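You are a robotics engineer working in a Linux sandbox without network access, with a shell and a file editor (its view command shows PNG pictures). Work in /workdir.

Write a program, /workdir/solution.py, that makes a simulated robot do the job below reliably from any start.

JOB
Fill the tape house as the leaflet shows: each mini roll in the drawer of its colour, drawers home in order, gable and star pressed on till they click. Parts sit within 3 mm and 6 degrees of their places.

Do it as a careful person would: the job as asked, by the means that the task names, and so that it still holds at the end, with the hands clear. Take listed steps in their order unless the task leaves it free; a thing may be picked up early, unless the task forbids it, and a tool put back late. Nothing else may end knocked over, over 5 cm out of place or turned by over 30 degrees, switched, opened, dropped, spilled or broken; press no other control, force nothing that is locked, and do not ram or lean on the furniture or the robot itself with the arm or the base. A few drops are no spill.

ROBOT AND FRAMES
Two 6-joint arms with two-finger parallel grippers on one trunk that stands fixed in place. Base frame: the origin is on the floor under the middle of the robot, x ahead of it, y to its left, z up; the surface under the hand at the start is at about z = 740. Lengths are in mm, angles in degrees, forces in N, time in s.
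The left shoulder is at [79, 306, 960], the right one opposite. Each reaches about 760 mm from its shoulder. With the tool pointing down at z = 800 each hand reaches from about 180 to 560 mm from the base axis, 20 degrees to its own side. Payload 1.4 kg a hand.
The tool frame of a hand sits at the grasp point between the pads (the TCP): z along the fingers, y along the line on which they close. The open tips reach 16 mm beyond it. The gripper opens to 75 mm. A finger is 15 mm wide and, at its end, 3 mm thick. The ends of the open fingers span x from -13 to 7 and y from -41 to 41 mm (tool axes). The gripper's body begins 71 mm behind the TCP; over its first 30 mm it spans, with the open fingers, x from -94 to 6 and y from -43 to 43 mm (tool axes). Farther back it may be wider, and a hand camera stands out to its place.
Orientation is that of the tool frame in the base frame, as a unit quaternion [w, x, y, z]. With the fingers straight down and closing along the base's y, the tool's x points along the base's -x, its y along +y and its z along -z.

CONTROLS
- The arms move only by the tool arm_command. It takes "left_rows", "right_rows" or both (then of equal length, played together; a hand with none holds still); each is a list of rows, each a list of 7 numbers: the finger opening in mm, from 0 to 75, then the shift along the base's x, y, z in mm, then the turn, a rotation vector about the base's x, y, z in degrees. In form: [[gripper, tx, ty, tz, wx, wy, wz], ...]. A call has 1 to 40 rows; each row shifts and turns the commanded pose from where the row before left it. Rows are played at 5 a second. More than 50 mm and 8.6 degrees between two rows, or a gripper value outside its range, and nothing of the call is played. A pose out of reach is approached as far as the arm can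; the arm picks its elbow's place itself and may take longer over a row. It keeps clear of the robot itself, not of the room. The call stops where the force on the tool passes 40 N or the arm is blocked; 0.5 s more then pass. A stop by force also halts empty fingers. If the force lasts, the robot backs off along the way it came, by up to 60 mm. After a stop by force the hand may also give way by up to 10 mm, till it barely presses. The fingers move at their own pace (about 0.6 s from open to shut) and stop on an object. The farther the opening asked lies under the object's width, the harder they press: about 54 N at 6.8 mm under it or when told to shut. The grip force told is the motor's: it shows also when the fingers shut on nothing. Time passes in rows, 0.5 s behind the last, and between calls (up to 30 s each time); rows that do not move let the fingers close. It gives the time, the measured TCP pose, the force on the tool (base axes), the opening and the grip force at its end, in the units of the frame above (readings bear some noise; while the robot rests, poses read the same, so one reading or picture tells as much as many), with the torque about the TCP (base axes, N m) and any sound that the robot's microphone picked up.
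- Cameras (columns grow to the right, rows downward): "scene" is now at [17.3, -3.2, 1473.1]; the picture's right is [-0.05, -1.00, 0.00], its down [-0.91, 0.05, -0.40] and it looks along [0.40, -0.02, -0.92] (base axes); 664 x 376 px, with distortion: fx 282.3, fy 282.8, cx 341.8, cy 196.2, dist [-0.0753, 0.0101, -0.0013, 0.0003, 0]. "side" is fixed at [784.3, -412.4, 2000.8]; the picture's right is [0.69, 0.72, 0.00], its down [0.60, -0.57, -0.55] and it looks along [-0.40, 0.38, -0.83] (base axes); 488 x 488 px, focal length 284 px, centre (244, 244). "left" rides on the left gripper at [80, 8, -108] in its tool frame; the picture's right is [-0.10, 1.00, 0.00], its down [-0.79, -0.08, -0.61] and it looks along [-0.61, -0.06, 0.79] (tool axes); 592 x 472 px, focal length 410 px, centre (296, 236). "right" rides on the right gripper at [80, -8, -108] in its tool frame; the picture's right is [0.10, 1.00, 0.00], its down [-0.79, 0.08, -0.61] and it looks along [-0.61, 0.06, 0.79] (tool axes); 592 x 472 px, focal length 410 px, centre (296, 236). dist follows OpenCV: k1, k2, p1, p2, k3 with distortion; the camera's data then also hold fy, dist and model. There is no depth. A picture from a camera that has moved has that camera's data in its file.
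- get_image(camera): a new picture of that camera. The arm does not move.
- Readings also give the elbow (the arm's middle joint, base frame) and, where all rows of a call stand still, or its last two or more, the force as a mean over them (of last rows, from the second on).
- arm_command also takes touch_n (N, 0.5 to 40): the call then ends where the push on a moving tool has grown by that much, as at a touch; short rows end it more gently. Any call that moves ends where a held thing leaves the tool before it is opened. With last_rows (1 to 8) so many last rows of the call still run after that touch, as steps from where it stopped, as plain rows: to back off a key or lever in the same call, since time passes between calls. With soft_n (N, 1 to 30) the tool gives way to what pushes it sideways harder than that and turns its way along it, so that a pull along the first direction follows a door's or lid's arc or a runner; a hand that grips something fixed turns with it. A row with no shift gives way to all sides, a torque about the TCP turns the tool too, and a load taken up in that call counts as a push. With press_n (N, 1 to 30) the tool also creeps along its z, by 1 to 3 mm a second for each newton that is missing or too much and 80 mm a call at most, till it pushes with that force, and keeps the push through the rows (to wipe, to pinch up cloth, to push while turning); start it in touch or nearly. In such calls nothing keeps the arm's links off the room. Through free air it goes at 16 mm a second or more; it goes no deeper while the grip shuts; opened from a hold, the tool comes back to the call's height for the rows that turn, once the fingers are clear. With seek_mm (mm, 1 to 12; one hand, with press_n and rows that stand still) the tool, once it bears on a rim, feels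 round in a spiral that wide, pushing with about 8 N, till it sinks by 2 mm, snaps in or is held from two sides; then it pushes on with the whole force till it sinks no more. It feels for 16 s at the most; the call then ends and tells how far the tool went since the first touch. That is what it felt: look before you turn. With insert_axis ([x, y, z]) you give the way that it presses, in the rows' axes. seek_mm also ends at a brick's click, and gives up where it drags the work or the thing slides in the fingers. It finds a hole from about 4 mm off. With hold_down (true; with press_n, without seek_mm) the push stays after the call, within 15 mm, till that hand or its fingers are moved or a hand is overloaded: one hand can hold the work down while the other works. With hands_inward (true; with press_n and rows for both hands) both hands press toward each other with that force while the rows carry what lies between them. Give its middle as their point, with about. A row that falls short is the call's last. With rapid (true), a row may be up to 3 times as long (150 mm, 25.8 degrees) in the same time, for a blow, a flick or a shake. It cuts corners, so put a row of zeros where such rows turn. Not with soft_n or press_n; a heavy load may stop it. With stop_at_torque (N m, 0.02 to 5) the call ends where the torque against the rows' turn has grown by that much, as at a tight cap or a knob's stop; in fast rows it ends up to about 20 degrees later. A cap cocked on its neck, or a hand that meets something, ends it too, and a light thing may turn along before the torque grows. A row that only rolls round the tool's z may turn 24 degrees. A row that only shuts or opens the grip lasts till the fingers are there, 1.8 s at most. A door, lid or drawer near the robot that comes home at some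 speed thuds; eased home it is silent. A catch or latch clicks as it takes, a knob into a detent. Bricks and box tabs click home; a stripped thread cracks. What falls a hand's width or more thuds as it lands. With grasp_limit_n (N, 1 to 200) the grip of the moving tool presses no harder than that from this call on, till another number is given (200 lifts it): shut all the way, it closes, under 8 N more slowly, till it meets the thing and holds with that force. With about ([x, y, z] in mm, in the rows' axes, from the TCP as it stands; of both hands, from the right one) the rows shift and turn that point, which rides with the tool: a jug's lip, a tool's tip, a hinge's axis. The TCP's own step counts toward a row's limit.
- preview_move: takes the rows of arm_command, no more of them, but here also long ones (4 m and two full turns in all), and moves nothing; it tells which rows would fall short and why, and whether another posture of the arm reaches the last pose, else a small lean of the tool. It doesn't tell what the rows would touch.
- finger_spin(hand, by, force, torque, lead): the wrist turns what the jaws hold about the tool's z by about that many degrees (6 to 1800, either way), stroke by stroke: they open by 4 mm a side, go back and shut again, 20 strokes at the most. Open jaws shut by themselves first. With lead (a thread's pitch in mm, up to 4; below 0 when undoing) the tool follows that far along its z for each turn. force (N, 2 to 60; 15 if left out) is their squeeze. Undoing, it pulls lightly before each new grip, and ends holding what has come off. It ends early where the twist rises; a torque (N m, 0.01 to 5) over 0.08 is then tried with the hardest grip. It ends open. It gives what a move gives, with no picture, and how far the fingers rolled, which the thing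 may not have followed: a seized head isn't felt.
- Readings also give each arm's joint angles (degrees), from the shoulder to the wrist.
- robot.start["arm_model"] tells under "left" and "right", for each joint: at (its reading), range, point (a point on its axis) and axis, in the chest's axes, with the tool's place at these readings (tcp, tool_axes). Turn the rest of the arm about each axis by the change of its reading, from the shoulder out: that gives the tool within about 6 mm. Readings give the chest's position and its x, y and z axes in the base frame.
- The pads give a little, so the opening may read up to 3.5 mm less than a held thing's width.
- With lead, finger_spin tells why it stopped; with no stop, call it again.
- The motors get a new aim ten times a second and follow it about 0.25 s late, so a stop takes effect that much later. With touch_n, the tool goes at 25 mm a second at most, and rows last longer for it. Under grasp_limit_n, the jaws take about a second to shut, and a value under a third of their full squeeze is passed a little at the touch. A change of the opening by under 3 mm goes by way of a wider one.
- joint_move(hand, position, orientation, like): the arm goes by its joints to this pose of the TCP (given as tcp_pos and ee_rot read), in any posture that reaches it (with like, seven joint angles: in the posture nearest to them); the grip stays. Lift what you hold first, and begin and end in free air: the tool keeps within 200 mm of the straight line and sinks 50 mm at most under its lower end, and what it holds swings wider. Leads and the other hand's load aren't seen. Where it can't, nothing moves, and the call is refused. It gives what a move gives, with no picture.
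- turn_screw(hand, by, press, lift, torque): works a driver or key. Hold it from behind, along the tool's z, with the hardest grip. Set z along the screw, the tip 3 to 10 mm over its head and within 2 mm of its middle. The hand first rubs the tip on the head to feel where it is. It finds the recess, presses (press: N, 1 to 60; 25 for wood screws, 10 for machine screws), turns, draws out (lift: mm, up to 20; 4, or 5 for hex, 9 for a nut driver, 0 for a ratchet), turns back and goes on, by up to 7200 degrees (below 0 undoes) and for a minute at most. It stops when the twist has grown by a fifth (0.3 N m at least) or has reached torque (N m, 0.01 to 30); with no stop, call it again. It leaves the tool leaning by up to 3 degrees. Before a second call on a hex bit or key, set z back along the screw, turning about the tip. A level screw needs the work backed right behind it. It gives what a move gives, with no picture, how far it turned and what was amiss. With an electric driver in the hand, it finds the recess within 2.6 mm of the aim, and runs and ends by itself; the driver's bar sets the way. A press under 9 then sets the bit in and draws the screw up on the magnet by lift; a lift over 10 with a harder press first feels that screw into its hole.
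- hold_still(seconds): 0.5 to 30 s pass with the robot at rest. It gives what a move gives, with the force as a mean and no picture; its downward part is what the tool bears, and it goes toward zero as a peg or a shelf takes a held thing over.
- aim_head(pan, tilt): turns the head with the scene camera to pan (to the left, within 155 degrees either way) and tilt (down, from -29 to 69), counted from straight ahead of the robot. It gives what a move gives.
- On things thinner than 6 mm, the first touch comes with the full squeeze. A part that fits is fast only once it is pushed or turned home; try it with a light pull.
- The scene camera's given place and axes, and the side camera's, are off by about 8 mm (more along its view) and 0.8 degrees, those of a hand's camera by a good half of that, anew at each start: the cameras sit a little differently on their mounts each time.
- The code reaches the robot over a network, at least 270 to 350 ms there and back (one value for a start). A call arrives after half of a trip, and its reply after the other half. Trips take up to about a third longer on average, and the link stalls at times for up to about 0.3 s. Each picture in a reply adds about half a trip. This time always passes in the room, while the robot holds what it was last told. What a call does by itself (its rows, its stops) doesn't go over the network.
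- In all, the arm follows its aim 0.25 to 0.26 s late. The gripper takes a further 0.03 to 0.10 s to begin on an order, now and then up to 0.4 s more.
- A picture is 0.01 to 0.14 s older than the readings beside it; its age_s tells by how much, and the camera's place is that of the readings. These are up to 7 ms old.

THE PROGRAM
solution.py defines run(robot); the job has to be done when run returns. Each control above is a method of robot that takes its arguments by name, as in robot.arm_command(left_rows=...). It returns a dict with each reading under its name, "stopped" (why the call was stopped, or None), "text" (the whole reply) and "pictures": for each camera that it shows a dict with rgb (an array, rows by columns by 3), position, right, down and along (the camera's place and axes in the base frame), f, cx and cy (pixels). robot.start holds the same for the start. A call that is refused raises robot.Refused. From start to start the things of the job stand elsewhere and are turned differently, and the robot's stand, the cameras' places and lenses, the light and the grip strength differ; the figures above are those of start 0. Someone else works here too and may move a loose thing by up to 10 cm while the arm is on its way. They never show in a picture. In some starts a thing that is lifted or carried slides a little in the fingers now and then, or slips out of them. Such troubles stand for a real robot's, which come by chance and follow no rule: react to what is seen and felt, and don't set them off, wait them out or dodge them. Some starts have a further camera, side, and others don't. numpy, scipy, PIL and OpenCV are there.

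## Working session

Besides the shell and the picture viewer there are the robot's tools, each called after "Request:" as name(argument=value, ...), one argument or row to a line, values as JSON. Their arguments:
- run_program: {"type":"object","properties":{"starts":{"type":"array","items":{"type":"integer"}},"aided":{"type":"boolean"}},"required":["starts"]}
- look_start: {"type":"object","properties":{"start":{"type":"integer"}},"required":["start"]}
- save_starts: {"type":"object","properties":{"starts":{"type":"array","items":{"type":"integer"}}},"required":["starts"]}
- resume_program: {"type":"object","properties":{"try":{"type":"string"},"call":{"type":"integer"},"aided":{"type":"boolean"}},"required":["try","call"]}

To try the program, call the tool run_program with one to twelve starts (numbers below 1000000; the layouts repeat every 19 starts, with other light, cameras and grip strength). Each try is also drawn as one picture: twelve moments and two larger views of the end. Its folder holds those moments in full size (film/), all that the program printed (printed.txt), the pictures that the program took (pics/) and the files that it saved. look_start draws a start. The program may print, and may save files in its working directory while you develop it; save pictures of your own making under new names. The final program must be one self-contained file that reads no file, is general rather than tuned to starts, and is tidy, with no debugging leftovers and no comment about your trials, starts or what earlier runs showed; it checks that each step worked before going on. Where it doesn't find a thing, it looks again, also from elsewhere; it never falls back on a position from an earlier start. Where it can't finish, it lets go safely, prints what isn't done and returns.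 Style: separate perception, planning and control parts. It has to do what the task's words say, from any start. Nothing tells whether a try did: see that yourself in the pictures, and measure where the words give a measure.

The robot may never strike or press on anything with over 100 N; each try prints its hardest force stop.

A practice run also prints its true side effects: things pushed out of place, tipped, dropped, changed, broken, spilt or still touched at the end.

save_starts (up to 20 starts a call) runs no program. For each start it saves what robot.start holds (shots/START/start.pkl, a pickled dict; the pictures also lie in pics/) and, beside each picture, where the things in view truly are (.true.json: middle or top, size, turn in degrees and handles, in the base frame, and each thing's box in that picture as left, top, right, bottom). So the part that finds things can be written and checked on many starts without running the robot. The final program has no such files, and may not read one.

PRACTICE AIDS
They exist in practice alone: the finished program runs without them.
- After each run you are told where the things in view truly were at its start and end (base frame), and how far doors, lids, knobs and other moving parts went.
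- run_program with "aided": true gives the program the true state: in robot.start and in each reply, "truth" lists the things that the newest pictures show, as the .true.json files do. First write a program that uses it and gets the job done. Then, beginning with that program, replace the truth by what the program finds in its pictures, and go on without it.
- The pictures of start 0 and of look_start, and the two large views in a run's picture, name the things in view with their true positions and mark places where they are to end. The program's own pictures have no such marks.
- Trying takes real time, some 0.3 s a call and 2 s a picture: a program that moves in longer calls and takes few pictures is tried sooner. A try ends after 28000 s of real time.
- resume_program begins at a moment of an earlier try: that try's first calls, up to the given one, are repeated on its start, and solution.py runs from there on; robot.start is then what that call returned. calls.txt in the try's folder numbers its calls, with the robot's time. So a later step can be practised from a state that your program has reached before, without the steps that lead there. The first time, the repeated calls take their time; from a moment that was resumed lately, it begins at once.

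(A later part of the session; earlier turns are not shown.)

View /workdir/v/a.png

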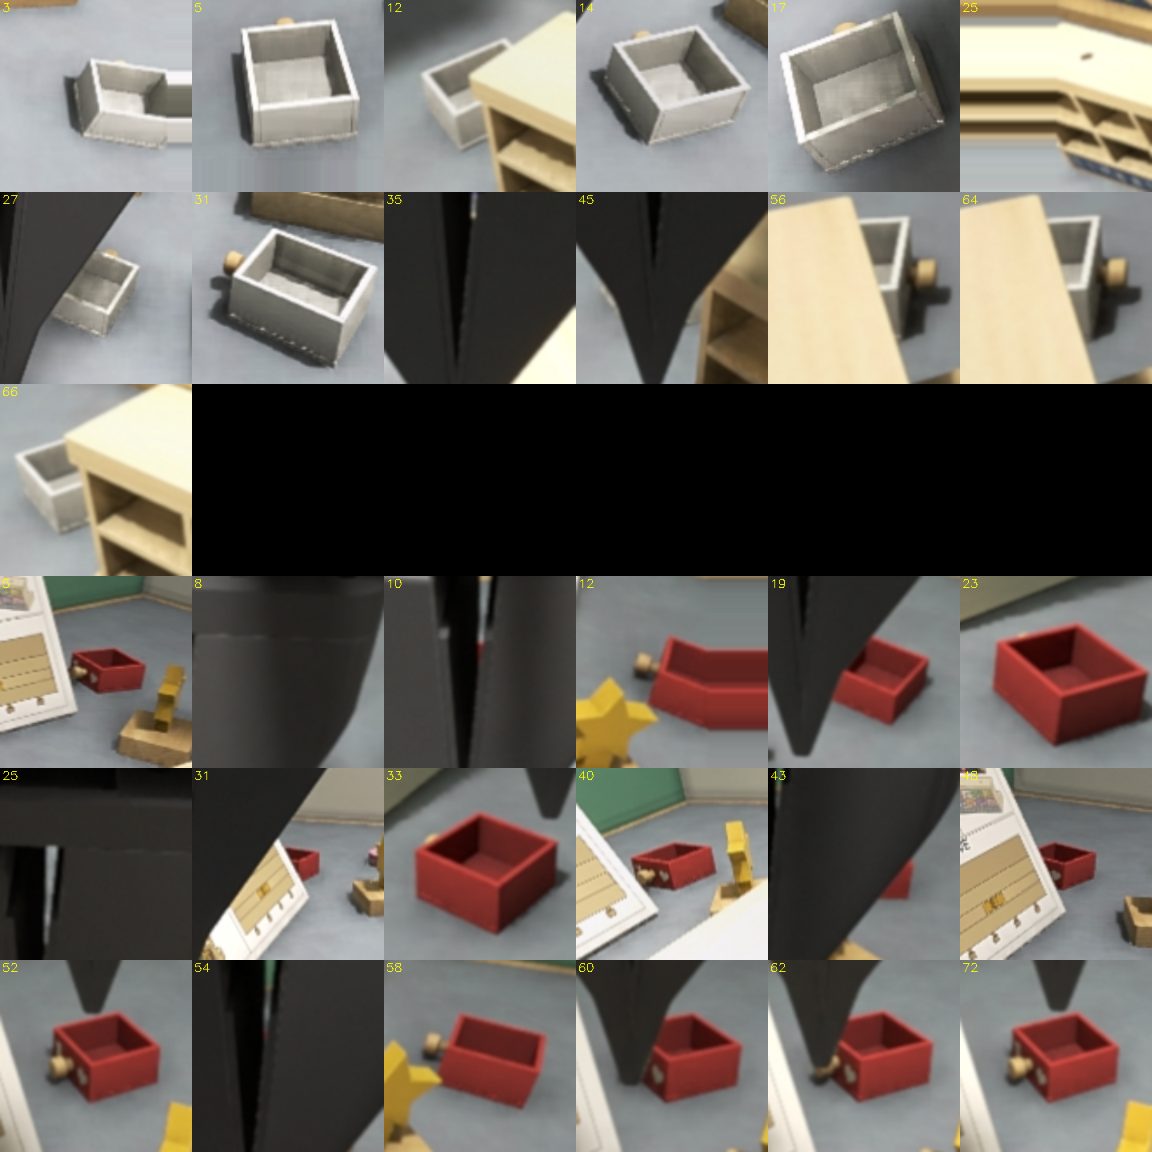

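```bash
cd /workdir/dev; cat > o4.py <<'E'
# candidates near a spot: o4.py run x y calls...
from replay import *
run=sys.argv[1];P=np.array([float(sys.argv[2]),float(sys.argv[3])]);ns=[int(a) for a in sys.argv[4:] if a.isdigit()]
def setup(G):
    fs=G['World'].first_sighting;S=G['Sighting'];ini=S.__init__;last=[]
    def init(s,*a): ini(s,*a);last[:]=[s]
    S.__init__=init
    def first(s,view,thing,place,finder):
        r=fs(s,view,thing,place,finder);d=np.linalg.norm(place[:2,3]-P)
        if G['R'].n in ns: q=last[0];print(G['R'].n,G['NOUNS'].get(thing.shape),place[:2,3].round(),'***' if d<30 else '','sup %.2f bal %.2f share %.2f'%(q.support,q.balance,q.share),r is not None)
        return r
    G['World'].first_sighting=first
replay(run,max(ns)+1,src='/workdir/solution.py' if '-n' in sys.argv else None,setup=setup,quiet=True)
E
python3 o4.py ../runs/021_start21 750 -350 23 33 52 58 | grep drawer
```

```text
23 drawer [ 745. -361.] *** sup 0.36 bal 0.34 share 1.00 False
23 drawer [635.  13.]  sup 0.16 bal 0.06 share 1.00 False
23 drawer [ 749. -345.] *** sup 0.18 bal 0.11 share 1.00 False
23 drawer [629.  55.]  sup 0.17 bal 0.09 share 1.00 False
23 drawer [ 725. -391.]  sup 0.10 bal 0.07 share 1.00 False
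33 drawer [ 743. -358.] *** sup 0.36 bal 0.35 share 1.00 False
33 drawer [ 707. -360.]  sup 0.11 bal 0.08 share 1.00 False
33 drawer [ 815. -278.]  sup 0.17 bal 0.09 share 0.64 False
52 drawer [ 712. -336.]  sup 0.14 bal 0.11 share 0.96 False
52 drawer [ 742. -350.] *** sup 0.40 bal 0.36 share 1.00 False
52 drawer [ 536. -296.]  sup 0.78 bal 0.66 share 0.31 True
58 drawer [ 743. -353.] *** sup 0.41 bal 0.35 share 0.97 False
58 drawer [ 703. -343.]  sup 0.20 bal 0.15 share 0.95 False
58 drawer [ 493. -225.]  sup 0.11 bal 0.11 share 1.00 False
58 drawer [ 441. -227.]  sup 0.15 bal 0.12 share 0.57 False
```

```bash
cd /workdir/dev; cat > o5.py <<'E'
# stats of first sightings / follows in surveys
from replay import *
from multiprocessing import Pool
def one(run):
    out=[]
    def setup(G):
        fs=G['World'].first_sighting;S=G['Sighting'];ini=S.__init__;last=[];fo=G['World'].follow
        def init(s,*a): ini(s,*a);last[:]=[s]
        S.__init__=init
        def rec(kind,view,shape):
            q=last[0];P=view.arm.camera@q.pose;c=q.colour()
            out.append((run,G['R'].n,kind,G['NOUNS'][shape],P[:2,3],G['yaw_of'](P),q.support,q.balance,q.share,q.distance,None if c is None else -np.diff(c)-view.white,len(q.shown)))
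        def first(s,view,thing,place,finder):
            r=fs(s,view,thing,place,finder)
            if thing.shape in G['SMALL']: rec('first',view,thing.shape)
            return r
        G['World'].first_sighting=first
        sv=G['survey']
        def survey(W):
            try: sv(W)
            except G['Trouble']: pass
            out.append([(G['NOUNS'][t.shape],t.pose[:2,3],t.colour) for t in W.things if t.shape in G['SMALL']]);raise End()
        G['survey']=survey
    G=replay(run,None,setup=setup,quiet=True)
    tr={}
    for e in G['R'].E[:G['R'].n]:
        for t in e[2].get('truth',[]):
            if t['name'] in('little drawer','mini roll'): tr[t['name'].split()[1],tuple(t['centre'][:2])]=1
    return out,list(tr)
if __name__=='__main__':
    runs=sorted(glob.glob('/workdir/runs/021_*'))+sorted(glob.glob('/workdir/runs/019_*'))+sorted(glob.glob('/workdir/runs/020_*'))
    pickle.dump(Pool(2).map(one,runs,1),open('o5.pkl','wb'))
E
time python3 o5.py; cat > o6.py <<'E'
import pickle,numpy as np
D=pickle.load(open('o5.pkl','rb'));rows=[]
for out,tr in D:
    if not out or not isinstance(out[-1],list): continue
    known=out[-1]
    for r in out[:-1]:
        d=min([np.linalg.norm(r[4]-p) for n,p,c in known if n==r[3]]+[99]);d2=min([np.linalg.norm(r[4]-p) for n,p in tr if n==r[3]]+[99])
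        rows.append((r,d,d2))
for n in('drawer','roll'):
    for lab,f in(('near',lambda d,d2:d<9),('mid',lambda d,d2:d>=9 and min(d,d2)<30),('far',lambda d,d2:min(d,d2)>=30)):
        s=np.array([r[6] for r,d,d2 in rows if r[3]==n and f(d,d2) and r[8]>.55])
        print(n,lab,len(s),np.histogram(s,np.arange(.2,.7,.04))[0])
print(np.arange(.2,.7,.04).round(2))
for r,d,d2 in rows:
    if r[8]>.55 and (d>=9 and r[6]>(.3 if r[3]=='drawer' else .42)): print(r[0][-11:],r[1],r[3],r[4].round(),'%.2f %.2f %.2f d%.0f'%r[6:10],None if r[10] is None else r[10].round(2),'%.0f %.0f'%(d,d2))
E
python3 o6.py | head -90
```

```text
drawer near 179 [ 0  0  0  1  4  1 13  7  9 20 19 21]
drawer mid 110 [ 2  2  2  3  4  3  1  6  5 14 13 18]
drawer far 619 [91 62 58 22  7  1  1  0  0  0  1  1]
roll near 211 [ 0  0  1  0  0  0  2  3  3  6 14 13]
roll mid 156 [ 1  1  1  0  0  0  3  3  1  3  3 11]
roll far 102 [23 28 15  7  5  0  1  0  0  1  0  1]
[0.2  0.24 0.28 0.32 0.36 0.4  0.44 0.48 0.52 0.56 0.6  0.64 0.68]
021_start19 3 roll [573.  60.] 0.80 0.76 1.00 d577 [0.82 0.1 ] 12 4
021_start19 3 drawer [400. 309.] 0.65 0.62 1.00 d385 [0.58 0.85] 9 5
021_start19 5 roll [576.  69.] 0.90 0.88 1.00 d430 [0.98 0.08] 12 6
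021_start19 5 drawer [751. -24.] 0.35 0.22 1.00 d580 [0.26 0.21] 99 99
021_start19 8 roll [341. -59.] 0.81 0.79 1.00 d437 [-0.28  0.43] 28 16
021_start19 8 roll [ 663. -454.] 0.70 0.68 1.00 d572 [ 0.33 -0.05] 17 8
021_start19 8 roll [ 587. -515.] 0.69 0.66 1.00 d534 [0.08 0.07] 17 6
021_start19 8 roll [674. -69.] 0.68 0.67 1.00 d609 [-0.16 -0.28] 9 7
021_start19 8 drawer [445. -84.] 0.52 0.45 1.00 d460 [0.07 0.12] 10 3
021_start19 14 drawer [ 453. -171.] 0.31 0.27 0.97 d640 [0.1  0.33] 80 89
021_start19 14 drawer [ 508. -163.] 0.31 0.30 0.98 d650 [0.01 0.32] 91 99
021_start21 3 roll [448. 278.] 0.78 0.77 1.00 d441 [0.22 0.83] 21 18
021_start21 3 roll [341. 153.] 0.91 0.89 0.62 d464 [0.72 0.08] 12 11
021_start21 3 drawer [493.  92.] 0.57 0.53 0.79 d554 [0.05 0.06] 99 20
021_start21 5 drawer [764. 274.] 0.54 0.48 1.00 d563 [0.24 1.04] 23 15
021_start21 5 drawer [506. 101.] 0.65 0.60 0.98 d381 [0.   0.05] 99 8
021_start21 5 drawer [728. -40.] 0.35 0.24 1.00 d578 [0.17 0.23] 99 99
021_start21 8 roll [ 561. -415.] 0.65 0.63 1.00 d481 [0.04 0.06] 10 11
021_start21 8 drawer [ 604. -534.] 0.55 0.49 0.79 d548 [ 0.51 -0.1 ] 11 24
021_start21 10 roll [590. -83.] 0.64 0.55 0.56 d487 None 13 1
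021_start21 14 roll [397.  93.] 0.90 0.87 1.00 d365 [0.37 0.63] 13 4
021_start21 14 roll [468. 399.] 0.66 0.58 0.75 d280 [-0.42  0.53] 20 10
021_start21 14 drawer [558. 326.] 0.66 0.61 1.00 d310 [ 0.39 -0.57] 18 13
021_start21 19 roll [589. -81.] 0.56 0.54 1.00 d503 [-0.14 -0.37] 10 3
021_start21 23 drawer [ 746. -360.] 0.36 0.34 1.00 d334 [0.92 0.09] 99 8
021_start21 33 drawer [ 744. -357.] 0.36 0.35 1.00 d337 [0.96 0.09] 99 9
021_start21 48 drawer [ 622. -255.] 0.33 0.23 0.98 d591 [0.24 0.36] 93 97
021_start21 52 drawer [ 744. -352.] 0.40 0.36 1.00 d435 [0.95 0.08] 99 11
021_start21 58 drawer [ 743. -354.] 0.41 0.35 0.97 d480 [0.95 0.07] 99 10
021_start21 72 drawer [ 744. -351.] 0.39 0.35 1.00 d436 [0.96 0.09] 99 11
021_start21 76 drawer [ 745. -352.] 0.39 0.35 1.00 d439 [0.98 0.06] 99 10
021_start23 3 roll [346. 265.] 0.90 0.86 1.00 d414 [0.5  0.57] 18 16
021_start23 3 roll [401. 219.] 0.92 0.89 1.00 d459 [0.91 0.08] 12 11
021_start23 3 drawer [537. 270.] 0.73 0.71 1.00 d507 [0.22 1.13] 14 17
021_start23 3 drawer [529. 129.] 0.64 0.61 0.90 d569 [ 0.34 -0.6 ] 19 16
021_start23 5 roll [ 547. -247.] 0.80 0.76 1.00 d611 [-0.42 -0.46] 14 15
021_start23 8 roll [ 521. -231.] 0.85 0.83 1.00 d546 [-0.29 -0.53] 19 20
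021_start23 10 drawer [ 809. -222.] 0.38 0.32 1.00 d605 [0.18 0.31] 99 99
021_start23 17 drawer [744.   8.] 0.31 0.20 0.92 d488 [0.11 0.11] 99 99
021_start23 17 drawer [737.  -7.] 0.31 0.16 0.80 d489 [0.14 0.14] 99 99
021_start23 17 drawer [776. -15.] 0.38 0.33 1.00 d521 [0.38 0.09] 99 99
021_start23 23 drawer [466. 566.] 0.31 0.21 0.74 d439 [0.12 0.28] 99 99
021_start28 5 roll [627. -61.] 0.82 0.79 1.00 d532 [-0.4   0.54] 10 5
021_start28 5 drawer [785. 226.] 0.59 0.53 0.96 d576 [ 0.32 -0.5 ] 12 14
021_start28 8 roll [ 416. -155.] 0.93 0.91 1.00 d564 [ 0.28 -0.42] 39 45
021_start28 8 roll [ 345. -230.] 0.92 0.87 1.00 d503 [-0.3  -0.48] 25 30
021_start28 8 drawer [ 600. -229.] 0.66 0.61 1.00 d632 [-0.42  0.58] 42 43
021_start28 10 roll [ 801. -313.] 0.78 0.75 1.00 d609 [ 0.38 -0.09] 23 99
021_start28 10 drawer [ 631. -260.] 0.74 0.69 1.00 d444 [-0.42  0.58] 13 6
021_start28 10 drawer [551.  76.] 0.62 0.53 0.99 d472 [0.07 0.09] 10 14
021_start28 12 drawer [ 676. -490.] 0.72 0.68 1.00 d443 [-0.19 -0.46] 17 15
021_start29 3 roll [398. 263.] 0.90 0.88 1.00 d463 [0.74 0.09] 17 14
021_start29 3 roll [521. 123.] 0.71 0.70 1.00 d619 [0.2  0.77] 16 16
021_start29 3 drawer [504. 239.] 0.60 0.57 1.00 d541 [0.59 0.73] 13 6
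021_start29 3 drawer [522. 345.] 0.59 0.58 0.94 d509 [ 0.33 -0.54] 17 17
021_start29 5 roll [636. 319.] 0.91 0.88 1.00 d468 [-0.41  0.56] 19 8
021_start29 5 roll [530. 131.] 0.87 0.83 1.00 d382 [0.18 0.9 ] 13 4
021_start29 5 roll [651.   8.] 0.83 0.81 1.00 d499 [ 0.36 -0.49] 14 6
021_start29 5 roll [542. -31.] 0.75 0.74 1.00 d451 [ 0.39 -0.04] 13 99
021_start29 5 roll [ 684. -151.] 0.68 0.65 1.00 d600 [-0.29 -0.44] 12 7
021_start29 5 drawer [ 520. -113.] 0.63 0.63 1.00 d478 [0.93 0.09] 15 8
021_start29 5 drawer [682. 118.] 0.69 0.65 1.00 d481 [0.22 1.1 ] 14 9
021_start29 5 drawer [ 578. -279.] 0.61 0.51 0.83 d624 [-0.43  0.58] 17 12
021_start29 5 drawer [ 699. -211.] 0.30 0.22 0.96 d644 [0.22 0.4 ] 99 99
021_start29 8 roll [ 481. -326.] 0.70 0.69 1.00 d454 [0.05 0.04] 23 12
021_start29 8 drawer [ 520. -110.] 0.57 0.55 1.00 d553 [0.97 0.08] 13 5
021_start29 10 drawer [ 517. -111.] 0.78 0.75 0.89 d372 [0.96 0.08] 11 5
021_start32 3 roll [367. 288.] 0.80 0.76 1.00 d404 [0.18 0.58] 11 5
021_start32 3 roll [ 416. -104.] 0.75 0.73 1.00 d492 [ 0.43 -0.11] 19 16
021_start32 3 roll [ 601. -228.] 0.71 0.66 1.00 d655 [-0.11 -0.45] 31 23
021_start32 3 roll [ 449. -176.] 0.71 0.67 0.59 d548 [0.08 0.02] 21 15
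021_start32 3 drawer [522. 354.] 0.64 0.52 1.00 d497 [0.22 1.1 ] 27 14
021_start32 3 drawer [453. 100.] 0.61 0.57 0.87 d429 [0.97 0.06] 13 10
021_start32 7 roll [ 518. -246.] 0.69 0.68 0.91 d605 [ 0.29 -0.5 ] 18 16
021_start32 7 drawer [765. 328.] 0.54 0.48 1.00 d572 [0.05 0.09] 14 8
021_start32 7 drawer [731.  82.] 0.33 0.18 0.89 d554 [0.21 0.31] 99 99
021_start32 10 roll [ 421. -144.] 0.65 0.64 1.00 d492 [0.02 0.02] 47 42
021_start32 10 roll [ 611. -205.] 0.64 0.61 1.00 d587 [-0.28 -0.56] 11 14
021_start32 12 drawer [ 811. -109.] 0.34 0.30 1.00 d591 [0.12 0.31] 99 99
021_start32 18 drawer [744. 102.] 0.31 0.18 1.00 d499 [0.12 0.16] 99 99
021_start33 3 roll [449. 173.] 0.83 0.81 1.00 d501 [0.46 0.45] 22 12
021_start33 3 roll [557. 116.] 0.71 0.68 1.00 d588 [0.78 0.03] 21 6
021_start33 3 drawer [512. 257.] 0.66 0.62 1.00 d486 [0.05 0.08] 25 14
real	3m53.476s
user	7m32.118s
sys	0m4.706s
Traceback (most recent call last):
  File "/workdir/dev/o6.py", line 15, in <module>
    if r[8]>.55 and (d>=9 and r[6]>(.3 if r[3]=='drawer' else .42)): print(r[0][-11:],r[1],r[3],r[4].round(),'%.2f %.2f %.2f d%.0f'%r[6:10],None if r[10] is None else r[10].round(2),'%.0f %.0f'%(d,d2))
                                                                     ~~~~~^^^^^^^^^^^^^^^^^^^^^^^^^^^^^^^^^^^^^^^^^^^^^^^^^^^^^^^^^^^^^^^^^^^^^^^^^^^^^^^^^^^^^^^^^^^^^^^^^^^^^^^^^^^^^^^^^^^^^^^^^^^^^^^
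BrokenPipeError: [Errno 32] Broken pipe
```

```bash
cd /workdir/runs; python3 - <<'E'
import re,glob,collections,numpy as np
D=collections.defaultdict(list)
for f in glob.glob('01[89]_*/notes.txt')+glob.glob('02*/notes.txt'):
    for l in open(f):
        if ' see ' in l:
            for n,s,sh in re.findall(r"((?:\w+ )?(?:drawer|roll|house|gable|star|rest|block)) ([\d.]+)/([\d.]+)",l.replace('see ','')): D[n].append(float(s))
for n in sorted(D,key=lambda n:n.split()[::-1]): print(n,len(D[n]),np.percentile(D[n],[0,2,10,50]).round(2),end=' | ')
E
```

```text
blue drawer 71 [0.43 0.46 0.48 0.51] | green drawer 74 [0.48 0.48 0.51 0.6 ] | orange drawer 76 [0.42 0.46 0.56 0.67] | pink drawer 36 [0.47 0.47 0.54 0.6 ] | purple drawer 76 [0.46 0.51 0.54 0.64] | red drawer 544 [0.38 0.43 0.5  0.57] | white drawer 323 [0.37 0.43 0.51 0.62] | yellow drawer 132 [0.39 0.45 0.49 0.65] | gable 82 [0.31 0.51 0.61 0.69] | m0 gable 94 [0.6  0.61 0.64 0.69] | m7 gable 2 [0.69 0.69 0.7  0.74] | house 791 [0.38 0.48 0.53 0.59] | s rest 125 [0.41 0.45 0.54 0.63] | blue roll 7 [0.65 0.65 0.67 0.69] | green roll 95 [0.5  0.53 0.55 0.6 ] | orange roll 37 [0.54 0.55 0.57 0.6 ] | pink roll 72 [0.45 0.46 0.49 0.54] | purple roll 11 [0.5  0.51 0.54 0.56] | red roll 144 [0.5  0.51 0.57 0.62] | white roll 110 [0.41 0.42 0.45 0.53] | yellow roll 80 [0.46 0.51 0.55 0.6 ] | star 75 [0.4  0.41 0.43 0.48] | 
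```

```bash
cd /workdir/dev; sed -i 's/\bthing\.knob_votes/thing.side_votes/g; s/\bold\.knob_votes/old.side_votes/g; s/\bnew\.knob_votes/new.side_votes/g; s/self\.knob_votes/self.side_votes/g' src/*.py; sed -i 's/t.knob_votes/t.side_votes/' rec.py; grep -n "knob_votes" src/*; ./e <<'E'
sub('50','''            if twin.support * twin.evidence > 1.1 * sighting.support * sighting.evidence:
''','''            thing.side_votes[::2] += [one.support * one.evidence for one in (sighting, twin)]
            if thing.side_votes[2] > 1.1 * thing.side_votes[0]:
''')
sub('50','''        least = LEAST_SUPPORT[shape]
        plain =''','''        least, held = LEAST_SUPPORT[shape], thing.root in self.arms
        plain =''')
sub('50','if (plain or thing.root in self.arms) and sighting.support < least + 0.15:','if (plain or held) and sighting.support < least + 0.15:')
sub('50','if sighting.support < (least - 0.12 if plain or thing.root in self.arms else least) or lopsided:','if sighting.support < least - max(0.12 * (plain or held), view.vividness(sighting)) or lopsided:')
sub('50','if not plain and thing.root not in self.arms:','if not plain and not held:')
sub('50','''        colour = sighting.colour()
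        if colour is not None and sighting.share > 0.4:
            thing.tints.append(-np.diff(colour) - view.white)
''','''        tint = view.tint(sighting)
        if tint is not None and sighting.share > 0.4:
            thing.tints.append(tint)
''')
sub('50','''

class World:''','''
    def tint(self, sighting):
        colour = sighting.colour()
        return None if colour is None else -np.diff(colour) - self.white

    def vividness(self, sighting):
        """How much support a small part may lack, as its colour is too full to be that of wood or of the table."""
        tint = self.tint(sighting) if sighting.shape in SMALL else None
        return 0.0 if tint is None else np.clip(np.linalg.norm(tint) - 0.45, 0.0, 0.14)


class World:''')
sub('50','least = LEAST_SUPPORT[shape] + 0.7 * max(0.0, 0.55 - sighting.share)','least = LEAST_SUPPORT[shape] + 0.7 * max(0.0, 0.55 - sighting.share) - view.vividness(sighting)')
sub('80','''    for _ in range(30):
        if not missing_shapes(world):
            break
        unsure = sum(spots_near(thing.pose, 40) for thing in world.things if thing.seen < 2)
        look_around(world, world.unseen * (1 + 4 * unsure), missing_shapes(world))
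''','''    for count in range(48):
        if not missing_shapes(world):
            break
        unsure = sum(spots_near(thing.pose, 40) for thing in world.things if thing.seen < 2)
        weights = world.unseen / world.unseen.max()
        look_around(world, weights * (1 + 4 * unsure) + 40 * unsure * (count % 3 == 2), missing_shapes(world))
''')
E
grep -n "def look_around" -A10 src/80_survey.py
```

```text
src/40_vision.py:202:    def knob_votes(self):
src/50_world.py:185:            thing.side_votes += sighting.knob_votes()
37:def look_around(world, weights, wanted):
38-    """Takes the picture that shows most of the weighted table spots."""
39-    weights = weights * (world.inside_rims(TABLE_SPOTS) > 15)
40-    arm, tool, shown = best_view(world, weights, highest_only=not world.of(LEAFLET))
41-    world.unseen *= 1 - 0.4 * shown
42-    with contextlib.suppress(NoWay):
43-        arm.travel(tool, alone=gap(arm.other.pose, tool) < 330)
44-        arm.look(*wanted)
45-
46-
47-def survey(world):
```

```bash
cd /workdir/dev; cat > p1.py <<'E'
import mock,types,numpy as np,sys
for L in range(19):
    G=mock.build(L,'e16.py',seed=0);g=types.SimpleNamespace(**G)
    W=g.World();A=[g.Arm(None,h,W) for h in('left','right')];K=g.survey(W)
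    for t in W.things:
        if t.shape in g.SMALL:
            d=min((t.pose[:2,3]-a.chain.shoulder[:2] for a in A),key=np.linalg.norm);r=np.linalg.norm(d)
            ig=[x for x in W.things if x.shape not in g.SMALL and x.shape is not g.LEAFLET]
            free=any(g.takeable(W,a,t.pose,g.GRASPS[t.shape],ig) for a in A)
            if not free or not g.handy(W,K[g.HOUSE],t):
                w=g.plan_way(W,t) if not g.graspable(W,t) else None
                print('L%d'%L,g.NOUNS[t.shape],t.pose[:2,3].round(),'r%.0f'%r,'rel yaw %.0f'%g.wrap(g.yaw_of(t.pose)-np.degrees(np.arctan2(d[1],d[0]))) if t.shape is g.DRAWER else '','free' if free else 'FAR','now' if g.graspable(W,t) else 'blocked by %s'%(w and w[0]))
E
python3 p1.py; cat > p2.py <<'E'
from lib import *
W=World();a=ArmModel('left',np.array([0,0,960.]),W.estimate);W.arms.append(a);a.read(np.array([0,20,80,60,90,0.]),0);a.mishaps=[]
S=Space(W,a)
for z in(18,22):
  for roll in(0,30,60,90,105):
    o=[]
    for tilt in range(45,76,3):
        T=pointing(0,tilt,roll);p=carry(T,HOOK_POINTS);p=p[p[:,2]<z*0+p[:,2].min()+26-z];tip=p[p[:,0].argmax()]
        r=np.arange(650,790,2.);T=shift(60+r-tip[0],300-tip[1],740+z-carry(T,HOOK_POINTS)[:,2].min())@T
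        ok=S.room(T,0.,-4.)>2;o.append('%d:%s'%(tilt,int(r[ok].max()) if ok.any() else '-'))
    print(z,roll,*o)
E
python3 p2.py
```

```text
L0 roll [585.  64.] r576  free now
L1 drawer [665. -30.] r663 rel yaw 34 FAR blocked by house
L1 drawer [ 744. -495.] r711 rel yaw -73 FAR blocked by house
L2 drawer [758. 275.] r699 rel yaw -73 FAR blocked by gable's rest
L2 drawer [ 748. -364.] r691 rel yaw -98 FAR blocked by gable's rest
L3 drawer [753. 201.] r700 rel yaw 13 FAR blocked by house
L5 drawer [ 669. -512.] r645 rel yaw -136 FAR blocked by house
L6 drawer [709.  81.] r685 rel yaw 101 FAR blocked by star's block
L7 drawer [ 638. -264.] r579 rel yaw -156 free blocked by house
L8 roll [576. -45.] r575  free now
L8 drawer [ 610. -189.] r561 rel yaw -44 free blocked by house
L8 roll [ 754. -282.] r694  FAR blocked by house
L8 roll [ 749. -465.] r708  FAR blocked by house
L9 drawer [781. 223.] r725 rel yaw 17 FAR blocked by gable's rest
L9 roll [ 790. -317.] r731  FAR blocked by house
L10 roll [645.  15.] r651  free now
L11 roll [666.  37.] r661  free now
L12 drawer [638.  85.] r617 rel yaw -158 free blocked by house
L12 roll [ 728. -543.] r711  FAR blocked by house
L13 drawer [783. 349.] r725 rel yaw -18 FAR blocked by gable's rest
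L15 roll [571.  67.] r562  free now
L15 roll [764. 320.] r704  FAR blocked by gable's rest
L15 drawer [791. 230.] r735 rel yaw -159 FAR blocked by gable's rest
L16 drawer [636.   2.] r648 rel yaw -104 free now
L17 drawer [648.  85.] r626 rel yaw -67 free blocked by house
L17 drawer [784. 304.] r724 rel yaw 61 FAR blocked by None
L17 drawer [804. 301.] r744 rel yaw 61 FAR blocked by None
18 0 45:686 48:696 51:706 54:716 57:724 60:- 63:- 66:- 69:- 72:- 75:-
18 30 45:688 48:700 51:710 54:718 57:726 60:734 63:- 66:- 69:- 72:- 75:-
18 60 45:700 48:710 51:720 54:728 57:734 60:742 63:748 66:752 69:758 72:- 75:-
18 90 45:714 48:722 51:730 54:738 57:744 60:750 63:754 66:758 69:- 72:- 75:-
18 105 45:722 48:730 51:738 54:744 57:750 60:- 63:- 66:- 69:- 72:- 75:-
22 0 45:682 48:692 51:702 54:712 57:722 60:- 63:- 66:- 69:- 72:- 75:-
22 30 45:684 48:696 51:706 54:716 57:724 60:732 63:- 66:- 69:- 72:- 75:-
22 60 45:696 48:706 51:716 54:724 57:732 60:740 63:746 66:752 69:756 72:760 75:-
22 90 45:714 48:722 51:730 54:738 57:744 60:750 63:754 66:758 69:760 72:- 75:-
22 105 45:720 48:728 51:736 54:742 57:748 60:754 63:- 66:- 69:- 72:- 75:-
```

```bash
cd /workdir/dev; ./e <<'E'
cut('64','ASKEW_PULL = 34.0','class Move(NamedTuple)','''class Grasp(NamedTuple):
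    """The tool's pose in a thing's frame. With no width, the shut fingers push or hook the thing.

    The fingers come down to where they would hold the thing if it were displaced. Closing askew, they swivel it;
    the hand may pull back meanwhile, to keep it off what stands behind.
    """

    seat: np.ndarray
    width: float
    lift: float
    cost: float = 0.0
    displacement: np.ndarray = np.eye(4)
    spare: float = 20.0
    pull: float = 0.0

    @property
    def landing(self):
        return shift(self.pull) @ self.displacement @ self.seat

    @property
    def swivel(self):
        return self.displacement if self.width else np.eye(4)

    @property
    def opening(self):
        return min(MAX_OPENING, self.width + self.spare) if self.width else 0.0


''')
cut('64','        spot = GABLE_IN_HOLDER @ shift(0, y, 52','GRASPS = {','''        spot, pull = GABLE_IN_HOLDER @ shift(0, y, 52 - 0.6 * abs(y)), 34.0 * (twist > 0)
        yield Grasp(spot @ pinch((0, 0, 0), 8.0, yaw, tilt), 16.0, 40.0, tilt_cost(tilt) + abs(y) / 4 + 1.5 * twist,
                    shift(-pull) @ spot @ turn("z", twist * np.sign(yaw - 180)) @ inverse(spot), 20.0 + 2 * pull, pull)


''')
sub('64','for tilt in (0, 15, 30, 40, 48) for yaw in range(0, 360, 20)]','for tilt in (0, 15, 30, 40, 48, 52) for yaw in range(0, 360, 20)]')
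cut('64','# The hollows of small parts','\n\ndef entering','')
cut('64','def hooks(world, thing):','def dipped(','''def outward(world, thing):
    """A thing's place, headed away from the nearer shoulder."""
    shoulder = min((arm.chain.shoulder for arm in world.arms), key=lambda spot: gap(pose(spot), thing.pose))
    return upright(*thing.pose[:3, 3], np.degrees(np.arctan2(*(thing.pose[:2, 3] - shoulder[:2])[::-1])))


def steps_around():
    angles, ways = grid(np.arange(0.0, 360.0, 15.0), (25.0, 45.0, 70.0, 100.0, 140.0, 190.0))
    return shift(ways * np.cos(np.radians(angles)), ways * np.sin(np.radians(angles)))


def core_hooks(roll, heading):
    """Ways to put the shut fingers into a far roll's core, each with the goals that it may be drawn to."""
    goals = steps_around() @ roll.pose
    for yaw, tilt, spin in zip(*grid((-20, 0, 20), (35, 45, 50, 53, 56, 60), (0, -40, 40, -75, 75, -100, 100))):
        for rank, depth in enumerate((7.0, 5.5, 4.0)):
            tool, size = dipped(pointing(yaw, tilt, spin), 15.0, depth)
            spare = CORE - size
            if spare > 0.5:
                cost = tilt_cost(tilt) + abs(spin) / 8 + 5.0 * max(0.0, 3 - spare) + 10.0 * rank
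                yield Grasp(inverse(roll.pose) @ heading @ shift(-max(0.0, spare - 2)) @ tool, 0.0, 20.0, cost), goals


def wall_pinches(drawer, heading):
    """Ways to pinch a far drawer's wall at a near corner, each with the goals that it may be drawn to."""
    for face, side, twist in zip(*grid((0, 90, 180, 270), (1, -1), (0, 12, 24, 36))):
        crossing = turn("z", face) @ upright(-21.0, side * 15.5, 26.0, -side * twist)
        if abs(wrap(yaw_of(drawer.pose @ crossing) - yaw_of(heading))) > 35:
            continue
        goals = steps_around() @ drawer.pose @ turn("z", -side * twist)
        for past, tilt in zip(*grid((7.0, 9.0, 12.0, 16.0), (40, 46, 51, 54, 56, 58))):
            depth = min(11.0, past / math.tan(math.radians(tilt)) - 0.02 * past ** 2 + 1.0)
            opening = (8.5 + past * math.sin(math.radians(twist))) / math.cos(math.radians(twist)) + 4.0
            landing = crossing @ fingertip((past, side * (opening / 2 + 1.6), -depth), 0, tilt)
            seat = turn("z", face) @ fingertip((past - 21.0, side * 22.5, 26.0 - depth), 0, tilt)
            cost = tilt_cost(tilt) + twist / 2 + 400.0 / past
            yield Grasp(seat, 3.0, 20.0, cost, landing @ inverse(seat), opening - 3.0), goals


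''')
sub('20','PEG = 10.0','CORE = 10.85  # The radius of a roll\'s hole.\nPEG = 10.0')
sub('20','(10.85, 15.0, 24)','(CORE, 15.0, 24)')
sub('66','''    """A way to draw a small part nearer by its hollow."""
    return plan_slide(world, thing, list(hooks(world, thing)), lambda places: remoteness(world, places), 10.0, ignore)
''','''    """A way to draw a small part nearer with the fingers' very tips."""
    choices = list((core_hooks if thing.shape is ROLL else wall_pinches)(thing, outward(world, thing)))
    return plan_slide(world, thing, choices, lambda places: remoteness(world, places), 10.0, ignore)
''')
sub('75','''    if grasp.askew:
        drawn = thing.pose @ shift(-ASKEW_PULL) @''','''    if grasp.pull:
        drawn = thing.pose @ shift(-grasp.pull) @''')
sub('75','if not -5.0 < arm.opening - grasp.width < 2.5:','if not max(0.7, grasp.width - 5.0) < arm.opening < grasp.width + 2.5:')
sub('75','5.0 if grasp.width else 1.5)','5.0 if grasp.width > 10 else 1.5)')
sub('75','''        arm.follow(tools, speed=70.0, touching=True)
        release(arm, grasp.opening)
''','''        arm.follow(shift(z=3.0 * (thing.shape in SMALL)) @ tools, speed=70.0, touching=True)
        release(arm, grasp.opening)
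''')
E
grep -n "askew\|ASKEW\|CUPS\|hooks" src/*; sed -n '/^def drawer_grasps/,/^def full/p' src/64_moves.py >/dev/null; cat e9.py
cat > e17.py <<'E'
def main(robot):
    trace('carry_out','slide','pick','set_down','clasp','release','find','lose','Job.make_way','Job.fetch','Job.bring_house','Job.put_back')
    W=World();L,R=[Arm(robot,h,W) for h in('left','right')]
    J=Job(W);K=J.kit
    J.persist(J.gather)
    J.persist(J.put_back,K[HOLDER]);J.persist(J.put_back,K[BLOCK])
    for a in W.arms: a.park()
TRIES=3
E
sed -i 's/if L==17: TT.append/if L==17: TT=[t for t in TT if t[1][0,3]<770 or t[0]!="drawer"];TT.append/' mock.py
time python3 mock.py e17.py
```

```text
src/64_moves.py:8:    The fingers come down to where they would hold the thing if it were displaced. Closing askew, they swivel it;
src/64_moves.py:242:def core_hooks(roll, heading):
src/66_steps.py:42:    choices = list((core_hooks if thing.shape is ROLL else wall_pinches)(thing, outward(world, thing)))
def main(robot):
    trace('carry_out','slide','pick','set_down','drop_in','Entry.run','push_home','clasp','release','Job.fill','Job.stow','find','lose','Job.make_way','Job.fetch','Job.bring_house')
    W=World();L,R=[Arm(robot,h,W) for h in('left','right')]
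    J=Job(W);dump(W,'world.pkl');J.persist(J.gather);J.persist(J.bring_house)
    for c in COLOURS[:NC]: J.persist(J.stow,c)
NC=8
TRIES=2
L0/0 cpu2 carry1 slide0 stow0 !!0  []
L1/0 cpu12 carry3 slide305 stow0 !!4 TROUBLE the right arm finds no clear way 
L2/0 cpu7 carry4 slide2 stow0 !!0  []
L3/0 cpu4 carry2 slide1 stow0 !!0  []
L4/0 cpu1 carry0 slide0 stow0 !!0  []
L5/0 cpu3 carry3 slide1 stow0 !!0  []
L6/0 cpu4 carry2 slide1 stow0 !!0  []
L7/0 cpu4 carry1 slide2 stow0 !!0  []
L8/0 cpu12 carry8 slide203 stow0 !!0  []
L9/0 cpu14 carry5 slide105 stow0 !!0  []
L10/0 cpu1 carry1 slide0 stow0 !!0  []
L11/0 cpu1 carry0 slide0 stow0 !!0  []
L12/0 cpu4 carry2 slide1 stow0 !!0  []
L13/0 cpu14 carry4 slide4 stow0 !!0  []
L14/0 cpu1 carry0 slide0 stow0 !!0  []
L15/0 cpu14 carry1 slide0 stow0 !!4 TROUBLE there is no way to get at the yellow drawer 
L16/0 cpu1 carry1 slide0 stow0 !!0  []
L17/0 cpu16 carry3 slide1 stow0 !!4 TROUBLE there is no way to get at the purple drawer 
L18/0 cpu1 carry0 slide0 stow0 !!0  []
real	1m5.685s
user	1m54.632s
sys	0m0.893s
```

```bash
cd /workdir/dev; ls; wc -l src/*
```

```text
a1.py
a10.py
a2.py
a3.py
a4.py
a5.py
a6.py
a7.py
a8.py
a9.py
b1.py
b2.py
ba1.pkl
ba2.pkl
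ba3_-1.5.pkl
ba3_-1.pkl
ba3_-2.5.pkl
c1.py
c2.pkl
c2.py
c3.py
c4.py
c5.py
c6.pkl
c6.py
c7.py
cams.pkl
cmd.py
d1.py
d10.py
d2.pkl
d2.py
d3.py
d4.py
d5.py
d6.pkl
d6.py
d7.py
d8.py
d9.py
e
e1.py
e10.py
e11.py
e12.py
e13.py
e14.py
e15.py
e16.py
e17.py
e2.py
e3.py
e4.py
e5.py
e6.py
e7.py
e8.py
e9.py
ed.py
f1.py
f2.py
f3.py
f4.py
f5.py
f6.pkl
f6.py
f7.py
f8.py
g1.py
g2.pkl
g2.py
g2a.pkl
g3.py
g4.py
g5.py
g6.py
g7.py
grid.py
h1.py
h2.py
h3.py
h4.py
h5.py
h6.pkl
h6.py
h7.py
h8.py
inn.py
j1.pkl
j1.py
j2.py
j3.py
j4.py
j5.py
k1.py
k2.py
k3.py
k4.py
k5.py
k6.py
k7.py
kin0.py
lay.py
lib.py
lib0.py
m1.py
m2.py
m3.py
m4.py
m5.py
m6.py
m7.py
mk.sh
mkx.sh
mock.py
mont.py
n1.py
n2.py
n3.py
n4.sh
n5.py
n6.py
n7.py
o1.py
o2.py
o3.py
o4.py
o5.pkl
o5.py
o6.py
old
p1.py
p2.py
rec.py
replay.py
sg.py
sh1.py
shp0.py
src
t1.py
top.py
tops.py
tr.py
trk0.py
tx.py
x_base.py
    14 src/00_head.py
   226 src/10_geometry.py
   116 src/20_shapes.py
   185 src/30_kinematics.py
   324 src/40_vision.py
   129 src/45_estimate.py
   305 src/50_world.py
   192 src/60_routes.py
   344 src/64_moves.py
   202 src/66_steps.py
   192 src/70_control.py
   342 src/75_skills.py
    80 src/80_survey.py
   170 src/85_job.py
  2821 total
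```

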